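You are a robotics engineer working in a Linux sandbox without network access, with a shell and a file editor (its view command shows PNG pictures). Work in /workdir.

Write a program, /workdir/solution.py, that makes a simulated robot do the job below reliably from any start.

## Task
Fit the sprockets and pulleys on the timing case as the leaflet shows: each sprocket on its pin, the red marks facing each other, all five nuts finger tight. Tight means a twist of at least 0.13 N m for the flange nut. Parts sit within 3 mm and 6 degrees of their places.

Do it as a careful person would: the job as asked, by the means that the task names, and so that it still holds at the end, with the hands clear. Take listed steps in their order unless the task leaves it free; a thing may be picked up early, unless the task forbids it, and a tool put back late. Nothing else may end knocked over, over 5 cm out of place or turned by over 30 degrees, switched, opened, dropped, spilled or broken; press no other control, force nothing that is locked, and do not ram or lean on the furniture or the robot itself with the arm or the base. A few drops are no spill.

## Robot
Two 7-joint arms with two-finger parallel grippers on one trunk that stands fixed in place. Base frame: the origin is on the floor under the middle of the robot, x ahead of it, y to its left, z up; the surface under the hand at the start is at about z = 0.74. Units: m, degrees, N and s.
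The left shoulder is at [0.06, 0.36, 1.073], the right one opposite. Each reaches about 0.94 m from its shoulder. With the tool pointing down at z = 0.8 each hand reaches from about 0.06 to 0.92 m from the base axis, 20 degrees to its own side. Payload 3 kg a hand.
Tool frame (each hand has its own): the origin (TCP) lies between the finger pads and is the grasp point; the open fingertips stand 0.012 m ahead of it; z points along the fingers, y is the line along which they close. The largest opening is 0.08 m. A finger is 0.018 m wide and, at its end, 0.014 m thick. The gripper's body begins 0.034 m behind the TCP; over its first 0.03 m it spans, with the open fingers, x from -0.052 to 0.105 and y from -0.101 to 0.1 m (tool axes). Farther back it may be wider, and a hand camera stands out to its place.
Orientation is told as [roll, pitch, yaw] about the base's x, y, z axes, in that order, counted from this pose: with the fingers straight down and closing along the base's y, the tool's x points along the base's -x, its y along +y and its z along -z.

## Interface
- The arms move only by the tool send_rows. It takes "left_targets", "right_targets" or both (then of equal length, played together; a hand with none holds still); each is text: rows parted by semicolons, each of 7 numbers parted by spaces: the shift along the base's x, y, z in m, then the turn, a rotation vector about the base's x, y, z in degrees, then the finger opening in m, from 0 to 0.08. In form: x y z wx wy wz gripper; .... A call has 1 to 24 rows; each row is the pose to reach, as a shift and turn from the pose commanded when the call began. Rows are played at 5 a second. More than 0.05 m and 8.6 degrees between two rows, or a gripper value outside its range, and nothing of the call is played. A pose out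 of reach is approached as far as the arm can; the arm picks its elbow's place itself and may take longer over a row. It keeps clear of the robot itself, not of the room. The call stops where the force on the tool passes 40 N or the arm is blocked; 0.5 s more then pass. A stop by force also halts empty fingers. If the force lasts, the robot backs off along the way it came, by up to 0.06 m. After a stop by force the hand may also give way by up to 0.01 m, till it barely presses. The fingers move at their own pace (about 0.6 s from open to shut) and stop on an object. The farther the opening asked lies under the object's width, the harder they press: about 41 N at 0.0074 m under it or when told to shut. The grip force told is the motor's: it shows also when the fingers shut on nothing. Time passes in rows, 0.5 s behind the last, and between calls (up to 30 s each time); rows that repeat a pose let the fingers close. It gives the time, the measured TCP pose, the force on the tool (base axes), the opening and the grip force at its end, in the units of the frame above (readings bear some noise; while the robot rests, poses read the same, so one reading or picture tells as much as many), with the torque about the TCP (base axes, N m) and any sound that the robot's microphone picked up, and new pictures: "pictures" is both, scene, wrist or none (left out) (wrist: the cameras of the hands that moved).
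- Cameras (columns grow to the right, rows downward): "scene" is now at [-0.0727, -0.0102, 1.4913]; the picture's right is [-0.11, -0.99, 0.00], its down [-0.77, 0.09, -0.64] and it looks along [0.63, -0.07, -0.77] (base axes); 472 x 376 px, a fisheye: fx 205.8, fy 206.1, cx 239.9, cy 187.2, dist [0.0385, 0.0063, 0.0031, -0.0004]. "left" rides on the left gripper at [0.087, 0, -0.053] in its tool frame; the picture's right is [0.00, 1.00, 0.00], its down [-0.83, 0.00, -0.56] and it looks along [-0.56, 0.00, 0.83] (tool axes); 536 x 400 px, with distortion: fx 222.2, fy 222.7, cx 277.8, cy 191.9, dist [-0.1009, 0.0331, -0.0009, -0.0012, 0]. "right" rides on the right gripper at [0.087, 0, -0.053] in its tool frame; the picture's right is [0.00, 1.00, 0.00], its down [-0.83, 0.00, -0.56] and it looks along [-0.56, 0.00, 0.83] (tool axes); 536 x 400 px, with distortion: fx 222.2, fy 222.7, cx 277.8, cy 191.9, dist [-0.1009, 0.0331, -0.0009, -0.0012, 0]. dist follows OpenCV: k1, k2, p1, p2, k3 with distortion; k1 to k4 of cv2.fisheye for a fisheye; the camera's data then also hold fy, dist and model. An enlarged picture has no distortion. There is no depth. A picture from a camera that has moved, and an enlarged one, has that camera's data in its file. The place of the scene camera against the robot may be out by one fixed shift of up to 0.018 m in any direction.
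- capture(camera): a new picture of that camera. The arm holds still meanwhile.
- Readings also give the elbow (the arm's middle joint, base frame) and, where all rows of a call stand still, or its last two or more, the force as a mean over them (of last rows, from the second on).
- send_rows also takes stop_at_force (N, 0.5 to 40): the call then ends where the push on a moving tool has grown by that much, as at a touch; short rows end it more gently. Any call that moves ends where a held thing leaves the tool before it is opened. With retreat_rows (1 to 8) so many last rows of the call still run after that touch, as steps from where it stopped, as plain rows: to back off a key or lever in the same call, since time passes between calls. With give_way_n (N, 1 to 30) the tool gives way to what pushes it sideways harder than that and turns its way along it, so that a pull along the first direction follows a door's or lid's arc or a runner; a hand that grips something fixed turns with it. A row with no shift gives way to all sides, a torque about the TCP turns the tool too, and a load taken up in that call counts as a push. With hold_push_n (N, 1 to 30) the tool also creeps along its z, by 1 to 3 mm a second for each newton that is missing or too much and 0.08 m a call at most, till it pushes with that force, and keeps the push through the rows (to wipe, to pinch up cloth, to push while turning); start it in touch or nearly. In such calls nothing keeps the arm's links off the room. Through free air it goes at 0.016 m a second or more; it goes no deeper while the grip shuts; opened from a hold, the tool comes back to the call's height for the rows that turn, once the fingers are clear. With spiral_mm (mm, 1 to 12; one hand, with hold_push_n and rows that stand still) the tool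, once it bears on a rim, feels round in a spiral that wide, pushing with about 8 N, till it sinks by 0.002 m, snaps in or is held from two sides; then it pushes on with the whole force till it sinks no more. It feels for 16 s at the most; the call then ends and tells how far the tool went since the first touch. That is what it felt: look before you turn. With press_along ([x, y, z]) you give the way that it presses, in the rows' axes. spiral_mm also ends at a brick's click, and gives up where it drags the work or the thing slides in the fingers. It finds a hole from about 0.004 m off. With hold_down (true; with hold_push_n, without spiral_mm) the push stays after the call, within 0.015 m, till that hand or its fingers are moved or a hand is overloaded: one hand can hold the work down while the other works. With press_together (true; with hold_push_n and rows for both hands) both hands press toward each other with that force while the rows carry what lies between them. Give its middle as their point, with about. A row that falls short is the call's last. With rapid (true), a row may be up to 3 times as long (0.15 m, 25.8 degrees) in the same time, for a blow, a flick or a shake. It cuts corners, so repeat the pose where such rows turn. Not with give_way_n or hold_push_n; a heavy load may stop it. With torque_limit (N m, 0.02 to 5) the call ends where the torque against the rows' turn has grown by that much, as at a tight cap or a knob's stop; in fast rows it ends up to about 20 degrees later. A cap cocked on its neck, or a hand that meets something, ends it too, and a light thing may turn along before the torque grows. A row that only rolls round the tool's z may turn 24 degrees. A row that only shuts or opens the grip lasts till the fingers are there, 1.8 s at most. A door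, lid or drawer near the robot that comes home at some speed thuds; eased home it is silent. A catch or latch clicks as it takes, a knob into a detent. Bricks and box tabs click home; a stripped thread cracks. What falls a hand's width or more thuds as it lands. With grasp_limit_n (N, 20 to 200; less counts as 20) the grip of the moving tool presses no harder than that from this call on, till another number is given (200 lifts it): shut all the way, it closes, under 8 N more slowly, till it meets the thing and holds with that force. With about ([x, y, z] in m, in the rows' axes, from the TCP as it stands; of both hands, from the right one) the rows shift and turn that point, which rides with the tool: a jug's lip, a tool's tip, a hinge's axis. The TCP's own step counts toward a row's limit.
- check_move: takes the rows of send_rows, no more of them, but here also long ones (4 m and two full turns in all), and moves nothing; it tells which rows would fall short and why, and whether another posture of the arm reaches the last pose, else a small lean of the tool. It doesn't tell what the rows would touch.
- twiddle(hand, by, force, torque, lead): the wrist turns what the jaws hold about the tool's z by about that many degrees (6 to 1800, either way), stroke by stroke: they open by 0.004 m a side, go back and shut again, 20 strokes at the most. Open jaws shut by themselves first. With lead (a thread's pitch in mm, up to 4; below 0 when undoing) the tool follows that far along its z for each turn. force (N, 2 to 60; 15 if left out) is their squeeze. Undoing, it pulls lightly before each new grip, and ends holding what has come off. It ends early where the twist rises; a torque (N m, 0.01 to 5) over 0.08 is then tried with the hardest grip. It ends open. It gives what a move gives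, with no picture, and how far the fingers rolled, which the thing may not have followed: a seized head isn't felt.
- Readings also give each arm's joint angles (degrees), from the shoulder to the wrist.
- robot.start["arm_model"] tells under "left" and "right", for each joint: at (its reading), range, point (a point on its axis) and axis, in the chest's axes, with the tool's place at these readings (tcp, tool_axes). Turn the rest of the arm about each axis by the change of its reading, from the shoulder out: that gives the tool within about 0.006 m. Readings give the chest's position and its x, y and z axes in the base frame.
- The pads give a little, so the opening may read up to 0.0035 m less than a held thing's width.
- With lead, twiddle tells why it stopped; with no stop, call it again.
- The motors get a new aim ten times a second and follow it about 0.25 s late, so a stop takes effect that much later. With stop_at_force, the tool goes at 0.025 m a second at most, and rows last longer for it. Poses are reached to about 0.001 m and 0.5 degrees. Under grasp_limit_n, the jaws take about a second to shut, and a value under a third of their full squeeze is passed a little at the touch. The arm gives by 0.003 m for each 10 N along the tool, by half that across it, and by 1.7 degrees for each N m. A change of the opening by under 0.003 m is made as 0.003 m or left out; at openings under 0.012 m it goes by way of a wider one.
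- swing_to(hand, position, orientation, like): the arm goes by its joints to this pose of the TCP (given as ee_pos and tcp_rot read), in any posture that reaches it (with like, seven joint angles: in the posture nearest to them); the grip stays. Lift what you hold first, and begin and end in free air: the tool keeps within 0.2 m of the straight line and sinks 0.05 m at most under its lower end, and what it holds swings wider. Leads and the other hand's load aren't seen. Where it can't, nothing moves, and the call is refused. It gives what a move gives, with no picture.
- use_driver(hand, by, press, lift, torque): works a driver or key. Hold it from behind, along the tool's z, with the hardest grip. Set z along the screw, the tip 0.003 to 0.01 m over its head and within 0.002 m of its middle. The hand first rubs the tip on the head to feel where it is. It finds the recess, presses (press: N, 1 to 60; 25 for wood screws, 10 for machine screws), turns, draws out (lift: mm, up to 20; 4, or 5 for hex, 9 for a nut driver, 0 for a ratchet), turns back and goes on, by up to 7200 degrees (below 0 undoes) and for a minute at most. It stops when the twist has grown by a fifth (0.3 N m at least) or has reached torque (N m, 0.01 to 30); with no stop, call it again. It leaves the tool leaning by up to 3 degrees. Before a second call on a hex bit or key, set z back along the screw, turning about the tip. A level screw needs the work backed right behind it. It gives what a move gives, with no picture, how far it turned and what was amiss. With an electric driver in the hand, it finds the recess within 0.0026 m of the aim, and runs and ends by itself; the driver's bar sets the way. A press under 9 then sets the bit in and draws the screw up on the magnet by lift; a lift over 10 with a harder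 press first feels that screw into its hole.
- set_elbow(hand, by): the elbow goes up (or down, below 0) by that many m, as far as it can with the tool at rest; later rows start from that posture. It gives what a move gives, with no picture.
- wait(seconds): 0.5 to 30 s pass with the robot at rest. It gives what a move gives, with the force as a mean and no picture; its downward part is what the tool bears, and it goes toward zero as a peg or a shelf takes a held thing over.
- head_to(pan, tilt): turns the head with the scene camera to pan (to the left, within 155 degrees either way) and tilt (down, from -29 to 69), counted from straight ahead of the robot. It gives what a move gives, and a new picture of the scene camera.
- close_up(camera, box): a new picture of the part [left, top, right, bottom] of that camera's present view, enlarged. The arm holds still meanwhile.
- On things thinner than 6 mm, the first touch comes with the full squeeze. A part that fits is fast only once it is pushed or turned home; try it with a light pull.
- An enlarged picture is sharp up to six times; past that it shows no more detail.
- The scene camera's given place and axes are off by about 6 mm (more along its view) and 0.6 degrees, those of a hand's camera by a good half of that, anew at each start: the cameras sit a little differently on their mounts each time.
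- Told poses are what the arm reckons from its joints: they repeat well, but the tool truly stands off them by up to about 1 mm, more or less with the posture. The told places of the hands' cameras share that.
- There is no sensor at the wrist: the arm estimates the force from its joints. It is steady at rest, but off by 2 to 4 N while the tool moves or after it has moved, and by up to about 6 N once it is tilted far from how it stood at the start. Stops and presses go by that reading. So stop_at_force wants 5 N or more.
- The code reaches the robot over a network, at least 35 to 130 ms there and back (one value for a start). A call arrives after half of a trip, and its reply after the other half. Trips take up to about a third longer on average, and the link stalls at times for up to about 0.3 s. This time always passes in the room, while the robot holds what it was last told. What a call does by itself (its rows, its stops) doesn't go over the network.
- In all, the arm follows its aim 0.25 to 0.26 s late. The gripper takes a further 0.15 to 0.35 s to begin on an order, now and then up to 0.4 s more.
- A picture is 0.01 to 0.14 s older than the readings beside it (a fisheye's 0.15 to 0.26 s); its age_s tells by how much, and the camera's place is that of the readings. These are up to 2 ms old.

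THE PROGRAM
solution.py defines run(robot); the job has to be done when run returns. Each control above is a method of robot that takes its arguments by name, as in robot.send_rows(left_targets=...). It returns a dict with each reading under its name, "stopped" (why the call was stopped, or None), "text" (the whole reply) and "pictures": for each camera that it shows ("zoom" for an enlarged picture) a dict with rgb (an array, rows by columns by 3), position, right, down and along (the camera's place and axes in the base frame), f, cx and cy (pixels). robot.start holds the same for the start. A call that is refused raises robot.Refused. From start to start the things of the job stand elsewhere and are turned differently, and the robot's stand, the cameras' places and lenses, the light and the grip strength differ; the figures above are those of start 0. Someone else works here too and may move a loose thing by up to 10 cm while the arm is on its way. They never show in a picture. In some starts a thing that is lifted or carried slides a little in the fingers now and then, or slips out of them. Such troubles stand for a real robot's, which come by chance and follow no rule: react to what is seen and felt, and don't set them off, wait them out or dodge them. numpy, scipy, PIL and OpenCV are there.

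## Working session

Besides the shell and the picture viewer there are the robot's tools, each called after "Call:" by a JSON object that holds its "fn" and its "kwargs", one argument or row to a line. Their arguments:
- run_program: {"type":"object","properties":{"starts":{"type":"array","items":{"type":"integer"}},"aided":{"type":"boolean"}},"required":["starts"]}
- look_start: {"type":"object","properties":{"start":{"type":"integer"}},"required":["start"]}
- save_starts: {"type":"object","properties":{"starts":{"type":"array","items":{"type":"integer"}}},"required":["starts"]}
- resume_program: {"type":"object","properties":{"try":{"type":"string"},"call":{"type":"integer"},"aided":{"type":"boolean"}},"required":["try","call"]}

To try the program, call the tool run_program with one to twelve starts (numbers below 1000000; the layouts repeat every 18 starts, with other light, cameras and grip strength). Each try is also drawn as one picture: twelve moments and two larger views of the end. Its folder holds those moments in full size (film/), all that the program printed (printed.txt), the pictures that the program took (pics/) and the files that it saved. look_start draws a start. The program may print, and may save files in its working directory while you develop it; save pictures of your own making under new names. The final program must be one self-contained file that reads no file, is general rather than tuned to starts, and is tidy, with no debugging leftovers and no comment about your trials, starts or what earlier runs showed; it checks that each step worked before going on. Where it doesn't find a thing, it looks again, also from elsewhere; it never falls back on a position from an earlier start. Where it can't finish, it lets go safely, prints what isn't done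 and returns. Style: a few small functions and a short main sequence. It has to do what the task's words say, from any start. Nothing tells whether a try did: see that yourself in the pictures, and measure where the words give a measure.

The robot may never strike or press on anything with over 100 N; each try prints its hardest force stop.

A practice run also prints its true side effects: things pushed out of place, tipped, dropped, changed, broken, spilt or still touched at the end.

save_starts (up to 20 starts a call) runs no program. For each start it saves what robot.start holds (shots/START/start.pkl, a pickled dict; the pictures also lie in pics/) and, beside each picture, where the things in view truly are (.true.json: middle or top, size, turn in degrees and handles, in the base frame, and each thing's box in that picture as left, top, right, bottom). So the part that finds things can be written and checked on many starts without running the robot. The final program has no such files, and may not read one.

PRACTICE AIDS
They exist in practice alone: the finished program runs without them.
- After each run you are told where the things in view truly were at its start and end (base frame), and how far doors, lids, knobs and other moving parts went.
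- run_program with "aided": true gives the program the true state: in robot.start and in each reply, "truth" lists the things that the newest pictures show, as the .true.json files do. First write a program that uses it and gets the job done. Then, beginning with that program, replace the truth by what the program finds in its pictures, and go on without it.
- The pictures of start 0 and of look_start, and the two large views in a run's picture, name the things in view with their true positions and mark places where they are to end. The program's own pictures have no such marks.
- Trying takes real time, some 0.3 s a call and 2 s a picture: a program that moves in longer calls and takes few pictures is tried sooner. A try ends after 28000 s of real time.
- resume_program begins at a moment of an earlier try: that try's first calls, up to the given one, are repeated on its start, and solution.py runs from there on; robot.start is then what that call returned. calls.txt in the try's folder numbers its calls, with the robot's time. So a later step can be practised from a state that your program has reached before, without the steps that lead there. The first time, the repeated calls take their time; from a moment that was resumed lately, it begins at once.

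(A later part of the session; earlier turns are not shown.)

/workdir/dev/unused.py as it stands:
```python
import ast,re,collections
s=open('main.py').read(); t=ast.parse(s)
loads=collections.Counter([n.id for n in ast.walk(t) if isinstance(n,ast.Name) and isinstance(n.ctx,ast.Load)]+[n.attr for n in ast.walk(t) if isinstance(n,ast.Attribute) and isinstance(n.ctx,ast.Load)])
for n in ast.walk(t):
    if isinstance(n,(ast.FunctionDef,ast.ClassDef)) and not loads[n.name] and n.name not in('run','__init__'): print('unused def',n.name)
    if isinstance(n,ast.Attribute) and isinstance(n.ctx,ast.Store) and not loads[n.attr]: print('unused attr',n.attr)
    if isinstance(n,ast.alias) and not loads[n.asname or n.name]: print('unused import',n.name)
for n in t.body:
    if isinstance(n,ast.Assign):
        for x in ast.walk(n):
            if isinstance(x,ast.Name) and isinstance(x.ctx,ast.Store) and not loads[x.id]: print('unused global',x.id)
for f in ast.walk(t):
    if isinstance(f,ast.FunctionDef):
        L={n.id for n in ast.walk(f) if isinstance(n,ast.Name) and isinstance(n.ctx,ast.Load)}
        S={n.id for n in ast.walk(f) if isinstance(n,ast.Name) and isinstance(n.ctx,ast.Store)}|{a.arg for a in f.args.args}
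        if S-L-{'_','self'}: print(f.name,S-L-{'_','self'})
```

```bash
cd /workdir; sed -n 860,1300p dev/main.py
```

```text
        grips += [Grip(side, spare, take, put) for spare in (side.spare, 4)]
    return grips


def tipping_grips(kind):
    """Grips that take a fallen part with the hand leaning one way and set it down leaning the other."""
    grips = []
    for start, end in ((-31, 53), (50, -34)) if kind is LYING_PIN else ((-31, 45), (45, -31)):
        take = finger_grasp(kind.tips[0], start, 4.5 * np.sign(start) * (kind is LYING_PIN))
        middle = apply(frame([0, 0, 0, 0, end - start]), (0, 0, kind.height / 2) - take[:3])
        put = np.r_[-middle[:2], max(kind.radius - middle[2], finger_grasp(0.5, end, 0)[2]), 0, end]
        side = Side(kind.sides[0].width, 180 * (start < 0), 360) if kind is LYING_NUT else kind.sides[0]
        grips.append(Grip(side, 7, take, put))
    return grips


def dragging_grips(kind):
    """Shut fingertips on the top of a part."""
    grasps = [finger_grasp(kind.height, 0, offset) for offset in OFFSETS]
    return [Grip(Side(0), 0, grasp, grasp) for grasp in grasps]


def merits(hand, pose, grasp, side, spare, obstacles, floor):
    """How good each of the TURNS of a grasp is for a part at pose."""
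    values = np.full(len(TURNS), -np.inf)
    follows = (TURNS % 180 == 0) | (abs(pose[4]) < 6 or side.width == 0)
    for i in np.flatnonzero(((TURNS - side.turn) % side.period == 0) & follows):
        at = holding(pose, grasp + (0, 0, 0, TURNS[i], 0))
        slack = hand.slack(at) if abs(at[3] - hand.bearing(at)) < 220 else -1
        if slack > 0 and lowest_point(at) > floor + 3:
            room = min(clearance(at, side.width + spare + 2 * aside, obstacles) for aside in {0, abs(grasp[1])})
            if room > 0.7:
                values[i] = 2 * min(room, 5) + room / 10 + min(slack, 25) / 5 - abs(at[3] - hand.bearing(at)) / 50
    return values


def best_plan(bench, hands, part, goal, seat, grips):
    """The best way to take a part with one of the grips, and to put it at goal; None if there is none."""
    kind, obstacles, best, best_merit = part.kind, bench.obstacles(part), None, -np.inf
    for hand, grip in product(hands, grips):
        take = merits(hand, part.pose, grip.take, grip.side, grip.spare, obstacles, bench.case[2])
        if take.max() == -np.inf:
            continue
        side = Side(grip.side.width, 0, 360 if seat and kind is PIN else 10)
        put = merits(hand, goal, grip.put, side, min(grip.spare + 1, 5), obstacles, bench.case[2])
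        merit = take[:, None] + put - abs(goal[3] + TURNS - part.pose[3] - TURNS[:, None]) / 200
        merit += grip.spare / 2 - abs(grip.take) @ (1 / 4, 1 / 10, 0, 0, 1 / 8) + 4 * (grip.side is kind.sides[0])
        if seat and kind in (CAM, CRANK) or grip.side.width == 0:
            merit[(TURNS - TURNS[:, None]) % 360 != 0] = -np.inf
        elif kind in FALLEN and grip.take[4] == grip.put[4]:  # lay it so that it is easy to tip up
            merit -= abs(wrap(TURNS - TURNS[:, None] - 180)) / 30
        i, j = np.unravel_index(merit.argmax(), merit.shape)
        if merit[i, j] > best_merit:
            turn, best_merit = np.array([0, 0, 0, TURNS[i], 0]), merit[i, j]
            best = Plan(hand, part, grip._replace(take=grip.take + turn, put=grip.put + turn),
                        goal + (0, 0, 0, TURNS[j] - TURNS[i], 0), seat)
    return best


def options(bench, part, seat):
    """(goal, seat, grips) for what can be done with a part, the most direct first."""
    kind = part.kind
    if kind not in FALLEN and part.pose[4] == 0:
        yield chain(bench.case, seat.pose), seat, carrying_grips(kind, kind.tips[:1], [(0, -3 * (kind is PIN))])
    spots = bench.free_spots()
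    if kind in FALLEN:
        yield from ((spot, None, tipping_grips(kind)) for spot in spots + [part.pose])
    choices = [carrying_grips(kind, kind.tips, AWKWARD) + carrying_grips(kind, kind.tips[:1], STRETCHED)]
    if bench.in_dish(part.pose):
        choices.append(carrying_grips(kind, [min(9.5, kind.height - 3.5)], AWKWARD))
    if kind.name == NUT.name:
        choices.append(carrying_grips(kind, kind.tips[:1], CRAMPED))
    yield from ((spot, None, grips) for grips in choices for spot in spots[:2])
    if part.pose[2] < bench.floor(part.pose) + 13:
        yield from ((goal, None, dragging_grips(kind)) for goal in bench.ways_out(part))


def make_plan(bench, hands, part, seat):
    plans = (best_plan(bench, hands, part, *option) for option in options(bench, part, seat))
    return next((plan for plan in plans if plan), None)


# ------------------------------------------------------------------ the work

class Fitter:
    """The two hands at the bench."""

    def __init__(self, robot):
        self.robot, self.bench, self.surveys = robot, Bench(), 0
        self.hands = [Hand(robot, side) for side in ('left', 'right')]
        self.busy, self.approached = self.hands[0], None

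    def travel(self, hand, goal, rest=0):
        """Rise, and go to a pose over the table."""
        if hand.pose[2] < TRAVEL - 4:
            hand.go(at_height(hand.pose, TRAVEL), stride=25)
        for stop in self.bench.route(hand, goal):
            hand.go(stop)
        hand.go(goal, rest=rest)

    def park(self, hand):
        """Take a hand out of the way, and undo the drift of its elbow, which winds the shoulder up to its stops."""
        goal = np.array([350, hand.shoulder[1] * 1.5, OVERVIEW, 0, 0])
        try:
            if np.linalg.norm(hand.pose[:3] - goal[:3]) > 10:
                self.travel(hand, goal)
        except OutOfReach:
            hand.swing(goal)
        if abs(hand.joints[2]) > 10:
            with suppress(self.robot.Refused):
                hand.swing(goal)

    def use(self, hand):
        """Get the other hand out of this one's way."""
        for other in self.hands:
            if other is not hand:
                self.park(other)
        self.busy = hand
        return hand

    def overview(self):
        """Pictures of the whole table, from somewhat different places each time."""
        shift_x, shift_y = ((0, 0), (35, 50), (-60, -50))[self.surveys % 3]
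        self.surveys, views = self.surveys + 1, []
        for hand in sorted(self.hands, key=lambda h: h.pose[2]):
            own, side = [], np.sign(self.use(hand).shoulder[1])
            for x, y in ((420, 145), (690, 145), (690, 445), (420, 445)):
                self.travel(hand, np.array([x + shift_x, side * y + shift_y, OVERVIEW, 0, 0]), rest=1)
                own.append(hand.look())
            maps = [view.from_above() for view in own]
            hand.table_tint = np.median(np.vstack([tint(image)[seen & (abs(MAP_Y) < 500)] for image, seen in maps]), 0)
            views += own
        return views

    def survey(self, views=None):
        charts = [Chart(view) for view in views or self.overview()]
        self.bench.map_furniture(charts)
        self.bench.find_parts(charts)

    def calibrate(self, hand):
        """Measure, from several sides of the studs, where the case is and how the camera sits on the hand."""
        def mount(values):
            return hand.told_mount @ rigid(Rotation.from_rotvec(values[8:], degrees=True).as_matrix(), values[5:8])

        def place(values, view):
            return np.linalg.inv(view.tool @ mount(values)) @ frame(values[:5])

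        views, side = [], np.sign(self.use(hand).shoulder[1])
        for x, height, turn, tilt in ((-50, 200, 0, 20), (-50, 135, 85, 0), (-70, 200, 40, -20), (-70, 135, 0, -20),
                                      (-50, 200, -45, 0), (-50, 135, -95, 0)):
            pose = chain(self.bench.case, (x, -60, height, 0, tilt))
            pose[3] = hand.bearing(pose) + side * turn
            self.travel(hand, pose, rest=3)
            views.append(hand.look())
        values = np.r_[self.bench.case, np.zeros(6)]
        for _ in range(6):
            before = values
            values, share = align(views, CASE, place, before, (5, 5, 2, 1, 0, 3, 3, 3, .4, .4, .4), search=(12, 12))
            if share > 0.6 and abs(values - before).max() < 1:
                hand.mount, hand.case = mount(values), values[:5]
                return True
        return False

    def prepare(self):
        """Find the case, calibrate both cameras on it and find the parts."""
        for hand in self.hands:
            hand.go(at_height(hand.pose, OVERVIEW))
        for _ in range(3):
            views = self.overview()
            self.bench.case = find_case(views)
            if self.bench.case is not None:
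                self.bench.map_furniture([Chart(view) for view in views])
                if all(self.calibrate(hand) for hand in self.hands[::-1]):
                    self.bench.case = np.mean([hand.case for hand in self.hands], 0)
                    return self.survey(views)
        raise Trouble('the timing case is not to be made out')

    def locate(self, hand, part, yaw, guesses, expected, doubt, search=(0, 0)):
        """The guess that the camera bears out, made exact. If it is faint or unexpected, looks from elsewhere too."""
        views, shift = [], (0, 0, hand.case[2] - self.bench.case[2], 0, 0)
        guesses = [Part(kind, pose + shift) for kind, pose in guesses]
        for pose in self.bench.viewpoints(hand, part, yaw):
            self.travel(self.use(hand), pose, rest=3)
            views = views[-1:] + [hand.look(part.pose[:3] + (0, 0, part.kind.height / 2), part.kind.radius + 24)]
            share, found = best_fit(views, guesses, doubt, search)
            if share < 0.55 and len(views) > 1 and any(search):
                propped_share, propped = best_fit(views, leanings(guesses), (9, 9, 4, 25, 10), search)
                if propped_share > max(share, 0.4) + 0.1 and (share < 0.4 or abs(propped.pose[4]) > 4):
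                    return propped
            if share > 0.4 and len(views) > 1 or share > 0.55 and expected(found):
                return found
        return None

    def examine(self, hand, part, yaw):
        """Have a close look at a loose part, and note how it truly lies."""
        found = self.locate(hand, part, yaw, self.bench.postures(part), lambda p: p.kind not in FALLEN,
                            (9, 9, 0, 10, 0), (18, 18))
        if found is None:
            self.bench.misses.append(part)
            raise Trouble('it is not where it was seen')
        self.bench.loose = [found if other is part else other for other in self.bench.loose]
        return found

    def inspect(self, seat):
        """The part on this seat, home or not; None if there is none."""
        if seat is not self.approached:
            return None
        hand, kind = self.busy, seat.kind
        home = Part(kind, at_height(chain(hand.case, seat.pose), self.bench.case[2] + seat.pose[2]))
        guesses = [Part(kind, home.pose + (0, 0, up, 0, 0)) for up in range(0, seat.entry - seat.pose[2] + 1, 5)]
        return self.locate(hand, home, hand.pose[3], guesses, lambda p: self.is_home(p, seat), (.7, .7, 2.5, 5, 0))

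    def is_home(self, part, seat):
        error = part.pose - chain(self.busy.case, seat.pose)
        return abs(error[2]) < 5 and (part.kind not in (CAM, CRANK) or abs(wrap(error[3])) < 7)

    def choose(self, seat):
        """Look at the loose parts for this seat, the nearest first, until there is a plan for one."""
        if abs(self.busy.joints[2]) > 70:
            self.park(self.busy)
        bench, goal = self.bench, chain(self.bench.case, seat.pose)
        parts = [part for part in bench.loose if part.kind.name == seat.kind.name]
        for part in sorted(parts, key=lambda p: np.hypot(*(p.pose - goal)[:2])):
            plan = make_plan(bench, self.hands, part, seat)
            hand = plan.hand if plan else min(self.hands, key=lambda h: np.linalg.norm(h.shoulder - part.pose[:3]))
            part = self.examine(hand, part, holding(part.pose, plan.grip.take)[3] if plan else hand.bearing(part.pose))
            plan = make_plan(bench, self.hands, part, seat)
            if plan and plan.hand is not hand:
                part = self.examine(plan.hand, part, holding(part.pose, plan.grip.take)[3])
                plan = make_plan(bench, [plan.hand], part, seat)
            if plan:
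                return plan
        raise Trouble('none can be gripped where it is' if parts else 'none is to be seen')

    def reach(self, plan):
        """Bring the fingers down round the part, or onto it. Returns how much higher than planned they are."""
        hand, (kind, pose), grip = self.use(plan.hand), plan.part, plan.grip
        goal = holding(pose, grip.take)
        hand.jaws = min(80, grip.side.width + grip.spare + 2 * abs(grip.take[1]))
        self.travel(hand, at_height(goal, TRAVEL))
        hand.settle(at_height(goal, goal[2] + kind.height - min(kind.tips) + 5 + abs(pose[4]) / 4))
        hand.move(goal, stride=5, rest=2, stop_at_force=10)
        self.bench.fumbles = np.vstack([self.bench.fumbles, hand.fingertips()])
        if hand.pose[2] > goal[2] + (5 if grip.side.width else 9):
            raise Trouble('the fingers met something on the way down')
        if hand.pose[2] > goal[2] + 0.6:
            hand.move(at_height(goal, hand.pose[2] + 0.2), rest=1)
        return hand.pose[2] - goal[2]

    def pick(self, plan):
        hand, grasp = plan.hand, plan.grip.take * (1, 0, 1, 1, 1) + (0, 0, self.reach(plan), 0, 0)
        self.approached = None
        if hand.set_jaws(0) or not -4 < hand.opening - plan.grip.side.width < 2.5:
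            raise Trouble('the fingers did not get hold of it')
        hand.load, self.bench.fumbles = (plan.part.kind, grasp), NOTHING
        self.bench.loose = [part for part in self.bench.loose if part is not plan.part]
        hand.go(at_height(hand.pose, TRAVEL), stride=20)

    def drag(self, plan):
        """Draw a part that the fingers can't get round out of its corner, with their tips pressed on it."""
        hand = plan.hand
        self.reach(plan)
        hand.play([hand.pose] * 8, hold_push_n=7)
        hand.move(at_height(holding(plan.goal, plan.grip.put), hand.pose[2]), stride=2, hold_push_n=7)
        hand.go(at_height(hand.pose, TRAVEL), stride=20)
        self.bench.loose = [p._replace(pose=plan.goal) if p is plan.part else p for p in self.bench.loose]
        self.bench.fumbles = NOTHING

    def held(self, hand):
        """The grasp that the hand has of its load now."""
        kind, grasp = hand.load
        if hand.opening < 3:
            raise Trouble('it slipped out of the fingers')
        middle = apply(hand.tool @ np.linalg.inv(grasp_frame(grasp)), (0, 0, kind.height / 2))
        view, doubt = hand.look(middle, kind.radius + 14), (1, .3, .5, 3 * (kind.key is not None), 1)
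        seen, share = max((align([view], kind.solids, in_hand, grasp + (0, 0, slid, 0, 0), doubt, search=(0, 3))
                           for slid in (0, 4, 8)), key=lambda fit: fit[1] - abs(fit[0] - grasp) @ (.06, 0, .01, 0, 0))
        return np.r_[seen[:4], grasp[4]] if share > 0.3 else grasp

    def insert(self, plan):
        """Lower the load onto its seat as far as it goes, feeling round wherever it catches."""
        hand, seat = plan.hand, plan.seat
        self.approached = seat
        pose = np.r_[chain(hand.case, seat.pose)[:3], plan.goal[3:]]
        self.travel(hand, at_height(holding(pose, hand.load[1]), TRAVEL), rest=2)
        grasp = self.held(hand)
        goal = holding(pose, grasp)
        entry = goal[2] + seat.entry - seat.pose[2]
        home = entry - 1.3 if seat.kind is NUT else goal[2] + max(0, 12 - grasp[2]) * (seat.kind is WASHER)
        hand.settle(at_height(goal, entry + 4))
        for _ in range(3):
            hand.move(at_height(goal, home - 2), stride=5, rest=1, stop_at_force=8 if seat.kind is NUT else 14)
            caught = hand.pose[2]
            if caught < home + 1.7 and seat.kind is not NUT:
                break
            hand.play([hand.pose] * 2, hold_push_n=8, spiral_mm=3)
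            goal[:2] = hand.pose[:2]
            if seat.kind is NUT or hand.pose[2] > caught - 1.5:
                break
        if hand.pose[2] > max(entry - 3.5, home + 3.5):
            raise Trouble('it does not go on')

    def resists(self, hand):
        """Whether the nut stays put when the shut jaws turn on, so that its flats force them apart."""
        step, narrowest = np.array([0, 0, 0, -5, 0]), np.inf
        if hand.slack(hand.pose + 16 * step) < 0:
            hand.go(hand.pose - 16 * step)
        hand.set_jaws(0)
        for _ in range(16):
            hand.move(hand.pose + step, rest=1)
            narrowest = min(narrowest, hand.opening)
            if 15 < narrowest < min(17.6, hand.opening - 0.9):
                return True
        return False

    def tighten(self, hand):
        hand.load = None
        for _ in range(5):
            hand.twiddle()
            if self.resists(hand):
                return
        raise Trouble('it does not come tight')

    def release(self, hand):
        hand.load = None
        hand.move(at_height(hand.pose, hand.pose[2] + 0.4), rest=1)
        hand.set_jaws(min(80, hand.opening + 7))
        hand.go(at_height(hand.pose, max(hand.pose[2], TRAVEL)), stride=20)

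    def set_down(self, hand, spot, grasp):
        """Put the hand's load on the table."""
        kind, goal = hand.load[0], holding(spot, grasp)
        self.travel(hand, at_height(goal, TRAVEL))
        hand.go(at_height(goal, goal[2] + 14), stride=25)
        hand.move(at_height(goal, goal[2] - 3), stride=2, rest=1, stop_at_force=6)
        self.release(hand)
        self.bench.loose.append(Part(kind, spot))

    def let_go(self):
        """Empty the hand, putting what it still holds on a free spot."""
        hand = self.busy
        with suppress(Trouble, self.robot.Refused):
            if hand.load and hand.opening > 3:
                spot, grasp = self.bench.free_spots()[0], hand.load[1]
                self.set_down(hand, spot + (0, 0, 0, hand.bearing(spot) - grasp[3], 0), grasp)
        with suppress(Trouble, self.robot.Refused):
            self.release(hand)
            self.park(hand)

    def fetch(self, seat, started):
        """Take up a part for this seat. One that is badly placed is first moved, or stood up."""
        for _ in range(6):
            plan = make_plan(self.bench, [self.busy], started, seat) if started else self.choose(seat)
            if plan is None:
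                break
            if plan.grip.side.width == 0:
                self.drag(plan)
                continue
            self.pick(plan)
            if plan.seat:
                return plan
            self.set_down(plan.hand, plan.goal, plan.grip.put)
            started = None
        raise Trouble('no good grip of it is to be had')

    def attempt(self, seat, started):
        """Put a part on this seat. started is the one that is on it already without being home, if any."""
        if started and seat.kind is NUT:
            plan = make_plan(self.bench, [self.busy], started, seat)
            if plan is None or plan.seat is None:
                raise Trouble('the fingers do not get round it')
            self.reach(plan)
        else:
            plan = self.fetch(seat, started)
            self.insert(plan)
        if seat.kind is NUT:
            self.tighten(plan.hand)
        self.release(plan.hand)

    def fit(self, seat):
        """Work on a seat until the camera shows its part home; after trouble, go on from how things stand."""
        started, completed = None, False
        for count in range(9):
            try:
                if count:
                    started = self.inspect(seat)
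                    if started and completed and self.is_home(started, seat):
                        self.bench.fitted.append(seat)
                        return
                    if started is None:
                        self.survey()
                completed = False
                self.attempt(seat, started)
                completed = True
            except (Trouble, self.robot.Refused) as trouble:
                print(f'{seat.kind.name} at the {seat.where} stud: {trouble}')
                self.let_go()
        raise Trouble('too many attempts')


def run(robot):
    fitter = Fitter(robot)
    try:
        fitter.prepare()
        for seat in SEATS:
            fitter.fit(seat)
    except (Trouble, robot.Refused) as trouble:
        fitter.let_go()
        missing = [f'{seat.kind.name} ({seat.where})' for seat in SEATS if seat not in fitter.bench.fitted]
        print(f'Stopped: {trouble}. Not fitted: {", ".join(missing)}.')
    for hand in fitter.hands:
        with suppress(Trouble, robot.Refused):
            fitter.park(hand)
```

```bash
cd /workdir/dev; python unused.py; cp main.py main_v7.py; cp main.py ../solution.py; cd ..; python -c "import solution"; md5sum solution.py dev/main.py; ls runs | tail -5
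```

```text
a492bd6997a0ef59bd18c7ae14b0838a  solution.py
a492bd6997a0ef59bd18c7ae14b0838a  dev/main.py
038_start11
038_start137
038_start155
038_start173
038_start191
```

Call:
{"fn": "run_program", "kwargs": {
  "starts": [202,203,204,209,210,211,212,213,214,215,216,217]
}}

```text
start 202: the program did not end by itself; ended at 80 s after 47 calls; force stops 0; side effects: none; picture: runs/039_start202/film.png
truly, at the start (base frame, m): drive pin middle [0.734, 0.35, 0.752], turned 68.0 degrees; cam sprocket middle [0.515, 0.155, 0.755], turned 139.0 degrees; sprocket washer middle [0.676, 0.416, 0.756], turned -85.0 degrees; drive pin middle [0.79, 0.154, 0.752], turned 53.0 degrees; cam sprocket middle [0.84, 0.337, 0.755], turned 68.0 degrees; sprocket washer middle [0.681, 0.36, 0.756], turned -85.0 degrees; crank sprocket middle [0.597, -0.282, 0.753], turned -60.0 degrees; belt guide middle [0.773, -0.345, 0.756], turned -101.0 degrees; idler pulley middle [0.716, -0.222, 0.753], turned 33.0 degrees; tensioner pulley middle [0.458, -0.089, 0.753], turned -166.0 degrees; flange nut middle [0.766, -0.514, 0.746], turned -101.0 degrees; flange nut middle [0.707, -0.427, 0.746], turned -148.0 degrees; flange nut middle [0.891, -0.335, 0.746], turned 87.0 degrees; flange nut middle [0.605, -0.368, 0.746], turned 177.0 degrees; flange nut middle [0.546, -0.363, 0.746], turned 5.0 degrees; pin rack middle [0.6, 0.345, 0.748], turned -90.0 degrees
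truly, at the end (base frame, m): drive pin middle [0.734, 0.35, 0.752], turned 68.0 degrees; cam sprocket middle [0.515, 0.155, 0.755], turned 139.0 degrees; sprocket washer middle [0.676, 0.416, 0.756], turned -85.0 degrees; drive pin middle [0.79, 0.154, 0.752], turned 53.0 degrees; cam sprocket middle [0.84, 0.337, 0.755], turned 68.0 degrees; sprocket washer middle [0.681, 0.36, 0.756], turned -85.0 degrees; crank sprocket middle [0.597, -0.282, 0.753], turned -60.0 degrees; belt guide middle [0.773, -0.345, 0.756], turned -101.0 degrees; idler pulley middle [0.716, -0.222, 0.753], turned 33.0 degrees; tensioner pulley middle [0.458, -0.089, 0.753], turned -166.0 degrees; flange nut middle [0.766, -0.514, 0.746], turned -101.0 degrees; flange nut middle [0.707, -0.427, 0.746], turned -148.0 degrees; flange nut middle [0.891, -0.335, 0.746], turned 87.0 degrees; flange nut middle [0.605, -0.368, 0.746], turned 177.0 degrees; flange nut middle [0.546, -0.363, 0.746], turned 5.0 degrees; timing leaflet middle [0.927, -0.034, 0.873], turned -88.0 degrees

start 203: the program ran to its end; ended at 1705 s after 652 calls; force stops 0; side effects: none; picture: runs/039_start203/film.png
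truly, at the start (base frame, m): drive pin middle [0.447, 0.073, 0.752], turned 99.0 degrees; cam sprocket middle [0.529, 0.22, 0.755], turned -13.0 degrees; sprocket washer middle [0.668, 0.382, 0.756], turned -101.0 degrees; drive pin middle [0.655, 0.166, 0.752], turned -2.0 degrees; cam sprocket middle [0.809, 0.388, 0.755], turned 31.0 degrees; sprocket washer middle [0.657, 0.327, 0.756], turned -101.0 degrees; crank sprocket middle [0.544, -0.201, 0.753], turned -141.0 degrees; belt guide middle [0.706, -0.422, 0.756], turned -118.0 degrees; idler pulley middle [0.673, -0.283, 0.753], turned -6.0 degrees; tensioner pulley middle [0.682, -0.198, 0.753], turned 173.0 degrees; flange nut middle [0.454, -0.124, 0.746], turned 50.0 degrees; flange nut middle [0.415, -0.373, 0.746], turned 95.0 degrees; flange nut middle [0.619, -0.506, 0.746], turned -67.0 degrees; flange nut middle [0.806, -0.336, 0.746], turned -175.0 degrees; flange nut middle [0.807, -0.239, 0.746], turned -111.0 degrees; guide rest middle [0.706, -0.422, 0.747], turned -118.0 degrees
truly, at the end (base frame, m): drive pin middle [0.569, 0.063, 0.768], turned -125.0 degrees; cam sprocket middle [0.667, 0.063, 0.783], turned -178.0 degrees; sprocket washer middle [0.552, 0.063, 0.8], turned -131.0 degrees; drive pin middle [0.651, 0.063, 0.768], turned 16.0 degrees; cam sprocket middle [0.553, 0.063, 0.783], turned 0.0 degrees; sprocket washer middle [0.667, 0.064, 0.8], turned -177.0 degrees; crank sprocket middle [0.61, -0.162, 0.781], turned -89.0 degrees; belt guide middle [0.61, -0.162, 0.796], turned -97.0 degrees; idler pulley middle [0.676, -0.067, 0.781], turned 16.0 degrees; tensioner pulley middle [0.544, -0.054, 0.781], turned -156.0 degrees; flange nut middle [0.667, 0.063, 0.809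], turned 36.0 degrees; flange nut middle [0.544, -0.054, 0.801], turned 119.0 degrees; flange nut middle [0.676, -0.067, 0.801], turned -10.0 degrees; flange nut middle [0.61, -0.162, 0.804], turned 145.0 degrees; flange nut middle [0.553, 0.063, 0.809], turned -136.0 degrees; pin rack middle [0.55, 0.345, 0.748], turned -90.0 degrees
idler pulley at the idler stud: the fingers did not get hold of it
flange nut at the far cam stud: it does not go on

start 204: the program did not end by itself; ended at 81 s after 50 calls; force stops 0; side effects: none; picture: runs/039_start204/film.png
truly, at the start (base frame, m): drive pin middle [0.688, 0.13, 0.744], turned 93.0 degrees; cam sprocket middle [0.508, 0.147, 0.755], turned -146.0 degrees; sprocket washer middle [0.686, 0.385, 0.756], turned -92.0 degrees; cam sprocket middle [0.711, 0.241, 0.755], turned -91.0 degrees; sprocket washer middle [0.684, 0.329, 0.756], turned -92.0 degrees; crank sprocket middle [0.582, -0.327, 0.753], turned 123.0 degrees; belt guide middle [0.85, -0.342, 0.756], turned -115.0 degrees; idler pulley middle [0.679, -0.551, 0.753], turned 164.0 degrees; tensioner pulley middle [0.581, -0.22, 0.753], turned 100.0 degrees; flange nut middle [0.541, -0.086, 0.746], turned -138.0 degrees; flange nut middle [0.608, -0.451, 0.746], turned -157.0 degrees; flange nut middle [0.78, -0.16, 0.746], turned -86.0 degrees; flange nut middle [0.706, -0.281, 0.746], turned 107.0 degrees; flange nut middle [0.8, -0.071, 0.746], turned 7.0 degrees; pin rack middle [0.6, 0.345, 0.748], turned -90.0 degrees; washer rest middle [0.685, 0.357, 0.747], turned -92.0 degrees
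truly, at the end (base frame, m): drive pin middle [0.688, 0.13, 0.744], turned 93.0 degrees; cam sprocket middle [0.508, 0.147, 0.755], turned -146.0 degrees; sprocket washer middle [0.686, 0.385, 0.756], turned -92.0 degrees; cam sprocket middle [0.711, 0.241, 0.755], turned -91.0 degrees; sprocket washer middle [0.684, 0.329, 0.756], turned -92.0 degrees; crank sprocket middle [0.582, -0.327, 0.753], turned 123.0 degrees; belt guide middle [0.85, -0.342, 0.756], turned -115.0 degrees; idler pulley middle [0.679, -0.551, 0.753], turned 164.0 degrees; tensioner pulley middle [0.581, -0.22, 0.753], turned 100.0 degrees; flange nut middle [0.541, -0.086, 0.746], turned -138.0 degrees; flange nut middle [0.608, -0.451, 0.746], turned -157.0 degrees; flange nut middle [0.78, -0.16, 0.746], turned -86.0 degrees; flange nut middle [0.706, -0.281, 0.746], turned 107.0 degrees; flange nut middle [0.8, -0.071, 0.746], turned 7.0 degrees; timing leaflet middle [0.935, -0.039, 0.873], turned -90.0 degrees; pin rack middle [0.6, 0.345, 0.748], turned -90.0 degrees

start 209: the program ran to its end; ended at 1612 s after 570 calls; force stops 0; side effects: none; picture: runs/039_start209/film.png
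truly, at the start (base frame, m): drive pin middle [0.658, 0.36, 0.752], turned -158.0 degrees; cam sprocket middle [0.357, 0.282, 0.755], turned -58.0 degrees; sprocket washer middle [0.668, 0.508, 0.756], turned -69.0 degrees; drive pin middle [0.751, 0.254, 0.752], turned 175.0 degrees; cam sprocket middle [0.577, 0.314, 0.755], turned -97.0 degrees; sprocket washer middle [0.687, 0.456, 0.756], turned -69.0 degrees; crank sprocket middle [0.529, -0.063, 0.753], turned 20.0 degrees; belt guide middle [0.715, -0.25, 0.756], turned -102.0 degrees; idler pulley middle [0.62, -0.226, 0.753], turned -111.0 degrees; tensioner pulley middle [0.383, -0.133, 0.753], turned -155.0 degrees; flange nut middle [0.41, -0.029, 0.746], turned -169.0 degrees; flange nut middle [0.546, -0.284, 0.746], turned 89.0 degrees; flange nut middle [0.748, -0.349, 0.746], turned -127.0 degrees; flange nut middle [0.651, -0.145, 0.746], turned 7.0 degrees; flange nut middle [0.908, -0.189, 0.746], turned -133.0 degrees; guide rest middle [0.715, -0.25, 0.747], turned -102.0 degrees
truly, at the end (base frame, m): drive pin middle [0.569, 0.163, 0.768], turned 14.0 degrees; cam sprocket middle [0.553, 0.163, 0.783], turned -1.0 degrees; sprocket washer middle [0.553, 0.163, 0.8], turned -99.0 degrees; drive pin middle [0.651, 0.163, 0.768], turned -174.0 degrees; cam sprocket middle [0.667, 0.163, 0.783], turned -178.0 degrees; sprocket washer middle [0.666, 0.163, 0.8], turned -50.0 degrees; crank sprocket middle [0.61, -0.062, 0.781], turned -89.0 degrees; belt guide middle [0.61, -0.062, 0.796], turned -82.0 degrees; idler pulley middle [0.676, 0.033, 0.781], turned -92.0 degrees; tensioner pulley middle [0.544, 0.046, 0.781], turned -155.0 degrees; flange nut middle [0.553, 0.163, 0.809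], turned -179.0 degrees; flange nut middle [0.61, -0.062, 0.804], turned 102.0 degrees; flange nut middle [0.676, 0.033, 0.801], turned -120.0 degrees; flange nut middle [0.667, 0.163, 0.809], turned -7.0 degrees; flange nut middle [0.544, 0.046, 0.801], turned -109.0 degrees; pin rack middle [0.55, 0.445, 0.748], turned -90.0 degrees

start 210: the program ran to its end; ended at 1649 s after 599 calls; force stops 0; side effects: none; picture: runs/039_start210/film.png
truly, at the start (base frame, m): drive pin middle [0.549, 0.345, 0.752], turned -27.0 degrees; cam sprocket middle [0.484, 0.127, 0.755], turned -122.0 degrees; sprocket washer middle [0.774, 0.192, 0.756], turned -90.0 degrees; drive pin middle [0.901, 0.263, 0.752], turned 128.0 degrees; cam sprocket middle [0.66, 0.127, 0.755], turned -88.0 degrees; sprocket washer middle [0.773, 0.136, 0.756], turned -90.0 degrees; crank sprocket middle [0.578, -0.33, 0.753], turned 133.0 degrees; belt guide middle [0.784, -0.491, 0.756], turned -106.0 degrees; idler pulley middle [0.498, -0.224, 0.753], turned -53.0 degrees; tensioner pulley middle [0.92, -0.421, 0.753], turned 47.0 degrees; flange nut middle [0.723, -0.363, 0.746], turned 180.0 degrees; flange nut middle [0.699, -0.308, 0.746], turned 87.0 degrees; flange nut middle [0.768, -0.377, 0.746], turned -32.0 degrees; flange nut middle [0.7, -0.595, 0.746], turned 87.0 degrees; flange nut middle [0.595, -0.426, 0.746], turned -152.0 degrees
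truly, at the end (base frame, m): drive pin middle [0.619, -0.037, 0.768], turned 165.0 degrees; cam sprocket middle [0.603, -0.037, 0.783], turned 0.0 degrees; sprocket washer middle [0.602, -0.037, 0.8], turned -119.0 degrees; cam sprocket middle [0.717, -0.037, 0.783], turned 180.0 degrees; sprocket washer middle [0.717, -0.036, 0.8], turned -80.0 degrees; crank sprocket middle [0.66, -0.262, 0.781], turned -89.0 degrees; belt guide middle [0.66, -0.263, 0.796], turned -86.0 degrees; idler pulley middle [0.726, -0.167, 0.781], turned -53.0 degrees; tensioner pulley middle [0.594, -0.154, 0.781], turned 67.0 degrees; flange nut middle [0.603, -0.037, 0.809], turned -142.0 degrees; flange nut middle [0.717, -0.037, 0.809], turned 147.0 degrees; flange nut middle [0.66, -0.262, 0.804], turned -39.0 degrees; flange nut middle [0.726, -0.167, 0.801], turned 100.0 degrees; flange nut middle [0.594, -0.154, 0.801], turned -130.0 degrees
cam sprocket at the near cam stud: the fingers met something on the way down

start 211: the program ran to its end; ended at 1601 s after 558 calls; force stops 0; side effects: none; picture: runs/039_start211/film.png
truly, at the start (base frame, m): drive pin middle [0.528, 0.113, 0.752], turned 74.0 degrees; cam sprocket middle [0.428, 0.239, 0.755], turned -163.0 degrees; sprocket washer middle [0.681, 0.402, 0.756], turned -87.0 degrees; drive pin middle [0.555, 0.268, 0.752], turned 180.0 degrees; cam sprocket middle [0.806, 0.421, 0.755], turned 119.0 degrees; sprocket washer middle [0.684, 0.346, 0.756], turned -87.0 degrees; crank sprocket middle [0.618, -0.118, 0.753], turned 67.0 degrees; belt guide middle [0.779, -0.284, 0.756], turned -91.0 degrees; idler pulley middle [0.697, -0.406, 0.753], turned 107.0 degrees; tensioner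 pulley middle [0.436, -0.243, 0.753], turned 83.0 degrees; flange nut middle [0.868, -0.176, 0.746], turned 90.0 degrees; flange nut middle [0.488, -0.025, 0.746], turned -81.0 degrees; flange nut middle [0.665, -0.179, 0.746], turned 105.0 degrees; flange nut middle [0.649, -0.275, 0.746], turned 49.0 degrees; flange nut middle [0.789, -0.17, 0.746], turned -32.0 degrees; washer rest middle [0.682, 0.374, 0.747], turned -87.0 degrees
truly, at the end (base frame, m): drive pin middle [0.619, 0.163, 0.768], turned -80.0 degrees; cam sprocket middle [0.603, 0.163, 0.783], turned 0.0 degrees; sprocket washer middle [0.603, 0.162, 0.8], turned -110.0 degrees; drive pin middle [0.701, 0.163, 0.768], turned -171.0 degrees; cam sprocket middle [0.717, 0.163, 0.783], turned 180.0 degrees; sprocket washer middle [0.716, 0.162, 0.8], turned -58.0 degrees; crank sprocket middle [0.66, -0.062, 0.781], turned -88.0 degrees; belt guide middle [0.66, -0.062, 0.796], turned -72.0 degrees; idler pulley middle [0.726, 0.033, 0.781], turned 132.0 degrees; tensioner pulley middle [0.594, 0.046, 0.781], turned 103.0 degrees; flange nut middle [0.726, 0.033, 0.801], turned 61.0 degrees; flange nut middle [0.717, 0.163, 0.809], turned -131.0 degrees; flange nut middle [0.603, 0.163, 0.809], turned 58.0 degrees; flange nut middle [0.594, 0.046, 0.801], turned 71.0 degrees; flange nut middle [0.66, -0.062, 0.804], turned -81.0 degrees; pin rack middle [0.6, 0.445, 0.748], turned -90.0 degrees

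start 212: the program ran to its end; ended at 1595 s after 565 calls; force stops 0; side effects: none; picture: runs/039_start212/film.png
truly, at the start (base frame, m): drive pin middle [0.583, 0.292, 0.752], turned -11.0 degrees; cam sprocket middle [0.428, 0.187, 0.755], turned 151.0 degrees; sprocket washer middle [0.79, 0.488, 0.756], turned -104.0 degrees; drive pin middle [0.548, 0.363, 0.752], turned 60.0 degrees; cam sprocket middle [0.72, 0.277, 0.755], turned 38.0 degrees; sprocket washer middle [0.776, 0.434, 0.756], turned -104.0 degrees; crank sprocket middle [0.535, -0.408, 0.753], turned -177.0 degrees; belt guide middle [0.833, -0.286, 0.756], turned -101.0 degrees; idler pulley middle [0.694, -0.444, 0.753], turned -13.0 degrees; tensioner pulley middle [0.74, -0.138, 0.753], turned -34.0 degrees; flange nut middle [0.628, -0.276, 0.746], turned 99.0 degrees; flange nut middle [0.75, -0.219, 0.746], turned -4.0 degrees; flange nut middle [0.515, -0.32, 0.746], turned 114.0 degrees; flange nut middle [0.589, -0.086, 0.746], turned -106.0 degrees; flange nut middle [0.729, -0.285, 0.746], turned -37.0 degrees; timing leaflet middle [0.934, 0.033, 0.873], turned -91.0 degrees
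truly, at the end (base frame, m): drive pin middle [0.701, 0.163, 0.768], turned 6.0 degrees; cam sprocket middle [0.603, 0.163, 0.783], turned 1.0 degrees; sprocket washer middle [0.603, 0.163, 0.8], turned -135.0 degrees; drive pin middle [0.619, 0.163, 0.768], turned -121.0 degrees; cam sprocket middle [0.717, 0.163, 0.783], turned 179.0 degrees; sprocket washer middle [0.717, 0.163, 0.8], turned -161.0 degrees; crank sprocket middle [0.66, -0.062, 0.781], turned -88.0 degrees; belt guide middle [0.661, -0.062, 0.796], turned -92.0 degrees; idler pulley middle [0.726, 0.033, 0.781], turned 27.0 degrees; tensioner pulley middle [0.594, 0.046, 0.781], turned 6.0 degrees; flange nut middle [0.66, -0.062, 0.804], turned 99.0 degrees; flange nut middle [0.603, 0.163, 0.809], turned -10.0 degrees; flange nut middle [0.726, 0.033, 0.801], turned 120.0 degrees; flange nut middle [0.717, 0.163, 0.809], turned -10.0 degrees; flange nut middle [0.594, 0.046, 0.801], turned 10.0 degrees; pin rack middle [0.6, 0.445, 0.748], turned -90.0 degrees

start 213: the program ran to its end; ended at 1603 s after 581 calls; force stops 0; side effects: none; picture: runs/039_start213/film.png
truly, at the start (base frame, m): drive pin middle [0.616, 0.442, 0.752], turned 97.0 degrees; cam sprocket middle [0.497, 0.219, 0.755], turned 163.0 degrees; sprocket washer middle [0.674, 0.39, 0.756], turned -85.0 degrees; drive pin middle [0.807, 0.09, 0.752], turned -28.0 degrees; cam sprocket middle [0.798, 0.263, 0.755], turned -94.0 degrees; sprocket washer middle [0.679, 0.334, 0.756], turned -85.0 degrees; crank sprocket middle [0.773, -0.284, 0.753], turned -93.0 degrees; belt guide middle [0.882, -0.381, 0.756], turned -122.0 degrees; idler pulley middle [0.565, -0.26, 0.753], turned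 73.0 degrees; tensioner pulley middle [0.655, -0.505, 0.753], turned 173.0 degrees; flange nut middle [0.609, -0.187, 0.746], turned 147.0 degrees; flange nut middle [0.71, -0.433, 0.746], turned -113.0 degrees; flange nut middle [0.656, -0.392, 0.746], turned -14.0 degrees; flange nut middle [0.497, -0.146, 0.746], turned 101.0 degrees; flange nut middle [0.611, -0.359, 0.746], turned 129.0 degrees; guide rest middle [0.882, -0.381, 0.747], turned -122.0 degrees
truly, at the end (base frame, m): drive pin middle [0.619, 0.063, 0.768], turned -83.0 degrees; cam sprocket middle [0.603, 0.063, 0.783], turned 0.0 degrees; sprocket washer middle [0.603, 0.062, 0.8], turned -115.0 degrees; cam sprocket middle [0.717, 0.063, 0.783], turned -178.0 degrees; sprocket washer middle [0.717, 0.062, 0.8], turned -66.0 degrees; crank sprocket middle [0.66, -0.162, 0.781], turned -87.0 degrees; belt guide middle [0.66, -0.161, 0.796], turned -105.0 degrees; idler pulley middle [0.726, -0.067, 0.781], turned 83.0 degrees; tensioner pulley middle [0.594, -0.054, 0.781], turned -147.0 degrees; flange nut middle [0.717, 0.063, 0.809], turned -115.0 degrees; flange nut middle [0.726, -0.067, 0.801], turned -70.0 degrees; flange nut middle [0.594, -0.054, 0.801], turned 0.0 degrees; flange nut middle [0.603, 0.063, 0.809], turned 105.0 degrees; flange nut middle [0.66, -0.162, 0.804], turned 145.0 degrees

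start 214: the program ran to its end; ended at 1770 s after 655 calls; force stops 0; side effects: none; picture: runs/039_start214/film.png
truly, at the start (base frame, m): drive pin middle [0.69, 0.276, 0.752], turned -86.0 degrees; cam sprocket middle [0.477, 0.299, 0.755], turned 118.0 degrees; sprocket washer middle [0.688, 0.516, 0.756], turned -103.0 degrees; drive pin middle [0.445, 0.438, 0.752], turned -21.0 degrees; cam sprocket middle [0.789, 0.378, 0.755], turned -5.0 degrees; sprocket washer middle [0.676, 0.461, 0.756], turned -103.0 degrees; crank sprocket middle [0.497, -0.209, 0.753], turned -163.0 degrees; belt guide middle [0.753, -0.185, 0.756], turned -63.0 degrees; idler pulley middle [0.766, -0.063, 0.753], turned -103.0 degrees; tensioner pulley middle [0.471, -0.038, 0.753], turned -3.0 degrees; flange nut middle [0.554, -0.103, 0.746], turned -171.0 degrees; flange nut middle [0.813, -0.416, 0.746], turned 145.0 degrees; flange nut middle [0.749, -0.315, 0.746], turned -106.0 degrees; flange nut middle [0.654, -0.203, 0.746], turned -75.0 degrees; flange nut middle [0.675, -0.403, 0.746], turned 44.0 degrees; pin rack middle [0.6, 0.445, 0.748], turned -90.0 degrees
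truly, at the end (base frame, m): drive pin middle [0.701, 0.163, 0.768], turned -76.0 degrees; cam sprocket middle [0.603, 0.163, 0.783], turned -2.0 degrees; sprocket washer middle [0.604, 0.163, 0.8], turned -133.0 degrees; drive pin middle [0.619, 0.163, 0.768], turned 151.0 degrees; cam sprocket middle [0.717, 0.163, 0.783], turned -179.0 degrees; sprocket washer middle [0.717, 0.163, 0.8], turned -156.0 degrees; crank sprocket middle [0.66, -0.062, 0.781], turned -88.0 degrees; belt guide middle [0.66, -0.063, 0.796], turned -49.0 degrees; idler pulley middle [0.726, 0.033, 0.781], turned -43.0 degrees; tensioner pulley middle [0.594, 0.046, 0.781], turned -3.0 degrees; flange nut middle [0.717, 0.163, 0.809], turned 165.0 degrees; flange nut middle [0.726, 0.033, 0.801], turned 60.0 degrees; flange nut middle [0.66, -0.062, 0.804], turned -100.0 degrees; flange nut middle [0.603, 0.163, 0.809], turned -74.0 degrees; flange nut middle [0.594, 0.046, 0.801], turned 71.0 degrees; pin rack middle [0.6, 0.445, 0.748], turned -90.0 degrees
cam sprocket at the far cam stud: the left hand was stopped: stopped in row 5 (left hand): the held thing left the tool; the commanded pose is now the measured one
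cam sprocket at the near cam stud: the fingers met something on the way down
flange nut at the tensioner stud: the right hand was stopped: stopped in row 6 (right hand): the held thing left the tool; the commanded pose is now the measured one

start 215: the program ran to its end; ended at 1872 s after 712 calls; force stops 1, the hardest at 40 N; side effects: none; picture: runs/039_start215/film.png
truly, at the start (base frame, m): drive pin middle [0.612, 0.426, 0.752], turned -122.0 degrees; cam sprocket middle [0.473, 0.224, 0.755], turned 90.0 degrees; sprocket washer middle [0.745, 0.414, 0.756], turned -96.0 degrees; drive pin middle [0.74, 0.533, 0.752], turned -93.0 degrees; cam sprocket middle [0.7, 0.227, 0.755], turned -56.0 degrees; sprocket washer middle [0.739, 0.359, 0.756], turned -96.0 degrees; crank sprocket middle [0.631, -0.221, 0.753], turned -13.0 degrees; belt guide middle [0.729, -0.386, 0.756], turned -95.0 degrees; idler pulley middle [0.543, -0.353, 0.753], turned 67.0 degrees; tensioner pulley middle [0.912, -0.291, 0.753], turned -59.0 degrees; flange nut middle [0.689, -0.158, 0.746], turned 175.0 degrees; flange nut middle [0.492, -0.091, 0.746], turned -162.0 degrees; flange nut middle [0.724, -0.494, 0.746], turned 120.0 degrees; flange nut middle [0.731, 0.002, 0.746], turned 77.0 degrees; flange nut middle [0.61, -0.312, 0.746], turned -86.0 degrees; pin rack middle [0.55, 0.395, 0.748], turned -90.0 degrees
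truly, at the end (base frame, m): drive pin middle [0.651, 0.113, 0.768], turned -124.0 degrees; cam sprocket middle [0.553, 0.113, 0.783], turned -4.0 degrees; sprocket washer middle [0.553, 0.113, 0.8], turned -133.0 degrees; drive pin middle [0.569, 0.113, 0.768], turned 77.0 degrees; cam sprocket middle [0.667, 0.113, 0.783], turned -179.0 degrees; sprocket washer middle [0.667, 0.113, 0.8], turned -166.0 degrees; crank sprocket middle [0.61, -0.112, 0.781], turned -88.0 degrees; belt guide middle [0.61, -0.112, 0.796], turned -75.0 degrees; idler pulley middle [0.676, -0.017, 0.781], turned 129.0 degrees; tensioner pulley middle [0.544, -0.004, 0.781], turned 15.0 degrees; flange nut middle [0.61, -0.112, 0.804], turned 39.0 degrees; flange nut middle [0.676, -0.017, 0.801], turned -180.0 degrees; flange nut middle [0.667, 0.113, 0.809], turned 109.0 degrees; flange nut middle [0.544, -0.004, 0.801], turned -60.0 degrees; pin rack middle [0.55, 0.395, 0.748], turned -90.0 degrees
tensioner pulley at the tensioner stud: the right hand was stopped: stopped in row 4 (right hand): the held thing left the tool; the commanded pose is now the measured one
idler pulley at the idler stud: the fingers did not get hold of it
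flange nut at the far cam stud: it does not come tight

start 216: the program ran to its end; ended at 1568 s after 560 calls; force stops 1, the hardest at 40 N; side effects: none; picture: runs/039_start216/film.png
truly, at the start (base frame, m): drive pin middle [0.781, 0.14, 0.752], turned 49.0 degrees; cam sprocket middle [0.53, 0.13, 0.755], turned -122.0 degrees; sprocket washer middle [0.718, 0.338, 0.756], turned -86.0 degrees; drive pin middle [0.671, 0.192, 0.752], turned -4.0 degrees; cam sprocket middle [0.846, 0.302, 0.755], turned 172.0 degrees; sprocket washer middle [0.722, 0.283, 0.756], turned -86.0 degrees; crank sprocket middle [0.7, -0.605, 0.753], turned -149.0 degrees; belt guide middle [0.936, -0.398, 0.756], turned -80.0 degrees; idler pulley middle [0.565, -0.293, 0.753], turned 177.0 degrees; tensioner pulley middle [0.812, -0.184, 0.753], turned -157.0 degrees; flange nut middle [0.746, -0.351, 0.746], turned 149.0 degrees; flange nut middle [0.649, -0.434, 0.746], turned -80.0 degrees; flange nut middle [0.765, -0.528, 0.746], turned -156.0 degrees; flange nut middle [0.843, -0.382, 0.746], turned 30.0 degrees; flange nut middle [0.637, -0.347, 0.746], turned -135.0 degrees
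truly, at the end (base frame, m): drive pin middle [0.751, 0.013, 0.768], turned 58.0 degrees; cam sprocket middle [0.767, 0.013, 0.783], turned -179.0 degrees; sprocket washer middle [0.654, 0.013, 0.8], turned -108.0 degrees; drive pin middle [0.669, 0.013, 0.768], turned -167.0 degrees; cam sprocket middle [0.653, 0.013, 0.783], turned 0.0 degrees; sprocket washer middle [0.767, 0.014, 0.8], turned -67.0 degrees; crank sprocket middle [0.71, -0.212, 0.781], turned -93.0 degrees; belt guide middle [0.71, -0.213, 0.796], turned -133.0 degrees; idler pulley middle [0.776, -0.117, 0.781], turned -173.0 degrees; tensioner pulley middle [0.644, -0.104, 0.781], turned -97.0 degrees; flange nut middle [0.767, 0.013, 0.809], turned 155.0 degrees; flange nut middle [0.644, -0.104, 0.801], turned -70.0 degrees; flange nut middle [0.776, -0.117, 0.801], turned -130.0 degrees; flange nut middle [0.71, -0.212, 0.804], turned 15.0 degrees; flange nut middle [0.653, 0.013, 0.809], turned -160.0 degrees

start 217: the program ran to its end; ended at 1685 s after 604 calls; force stops 0; side effects: none; picture: runs/039_start217/film.png
truly, at the start (base frame, m): drive pin middle [0.62, 0.517, 0.752], turned 141.0 degrees; cam sprocket middle [0.44, 0.337, 0.755], turned -178.0 degrees; sprocket washer middle [0.642, 0.384, 0.756], turned -67.0 degrees; drive pin middle [0.732, 0.048, 0.752], turned 96.0 degrees; cam sprocket middle [0.672, 0.198, 0.755], turned 90.0 degrees; sprocket washer middle [0.664, 0.333, 0.756], turned -67.0 degrees; crank sprocket middle [0.449, -0.454, 0.753], turned 7.0 degrees; belt guide middle [0.681, -0.448, 0.756], turned -124.0 degrees; idler pulley middle [0.581, -0.348, 0.753], turned -89.0 degrees; tensioner pulley middle [0.386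, -0.036, 0.753], turned -54.0 degrees; flange nut middle [0.718, -0.564, 0.746], turned 177.0 degrees; flange nut middle [0.694, -0.146, 0.746], turned -64.0 degrees; flange nut middle [0.772, -0.302, 0.746], turned -5.0 degrees; flange nut middle [0.653, -0.263, 0.746], turned -2.0 degrees; flange nut middle [0.462, -0.079, 0.746], turned -55.0 degrees; pin rack middle [0.55, 0.345, 0.748], turned -90.0 degrees
truly, at the end (base frame, m): drive pin middle [0.569, 0.063, 0.768], turned -56.0 degrees; cam sprocket middle [0.553, 0.063, 0.783], turned 1.0 degrees; sprocket washer middle [0.554, 0.063, 0.8], turned -95.0 degrees; drive pin middle [0.651, 0.063, 0.768], turned 101.0 degrees; cam sprocket middle [0.667, 0.063, 0.783], turned 175.0 degrees; sprocket washer middle [0.667, 0.062, 0.8], turned -74.0 degrees; crank sprocket middle [0.61, -0.162, 0.781], turned -91.0 degrees; belt guide middle [0.609, -0.161, 0.796], turned -91.0 degrees; idler pulley middle [0.676, -0.067, 0.781], turned -70.0 degrees; tensioner pulley middle [0.544, -0.054, 0.781], turned -44.0 degrees; flange nut middle [0.676, -0.067, 0.801], turned -130.0 degrees; flange nut middle [0.667, 0.063, 0.809], turned -22.0 degrees; flange nut middle [0.544, -0.054, 0.801], turned 118.0 degrees; flange nut middle [0.61, -0.162, 0.804], turned 15.0 degrees; flange nut middle [0.553, 0.063, 0.809], turned -71.0 degrees; pin rack middle [0.55, 0.345, 0.748], turned -90.0 degrees
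cam sprocket at the far cam stud: the left hand was stopped: stopped in row 5 (left hand): the held thing left the tool; the commanded pose is now the measured one
```

```bash
cd /workdir; for s in 202 204; do echo == $s; cat runs/039_start$s/printed.txt; tail -8 runs/039_start$s/calls.txt | cut -c1-400; ls runs/039_start$s; done
```

```text
== 202
40 71.9 s send_rows
41 72.0 s close_up
42 74.4 s send_rows
43 74.5 s close_up
44 77.2 s send_rows
45 77.3 s close_up
46 79.9 s send_rows
47 80.0 s close_up
calls.txt
film
film.png
pics
printed.txt
solution.py
== 204
43 73.1 s send_rows
44 73.2 s close_up
45 75.6 s send_rows
46 75.7 s close_up
47 78.2 s send_rows
48 78.3 s close_up
49 80.9 s send_rows
50 81.0 s close_up
calls.txt
film
film.png
pics
printed.txt
solution.py
```

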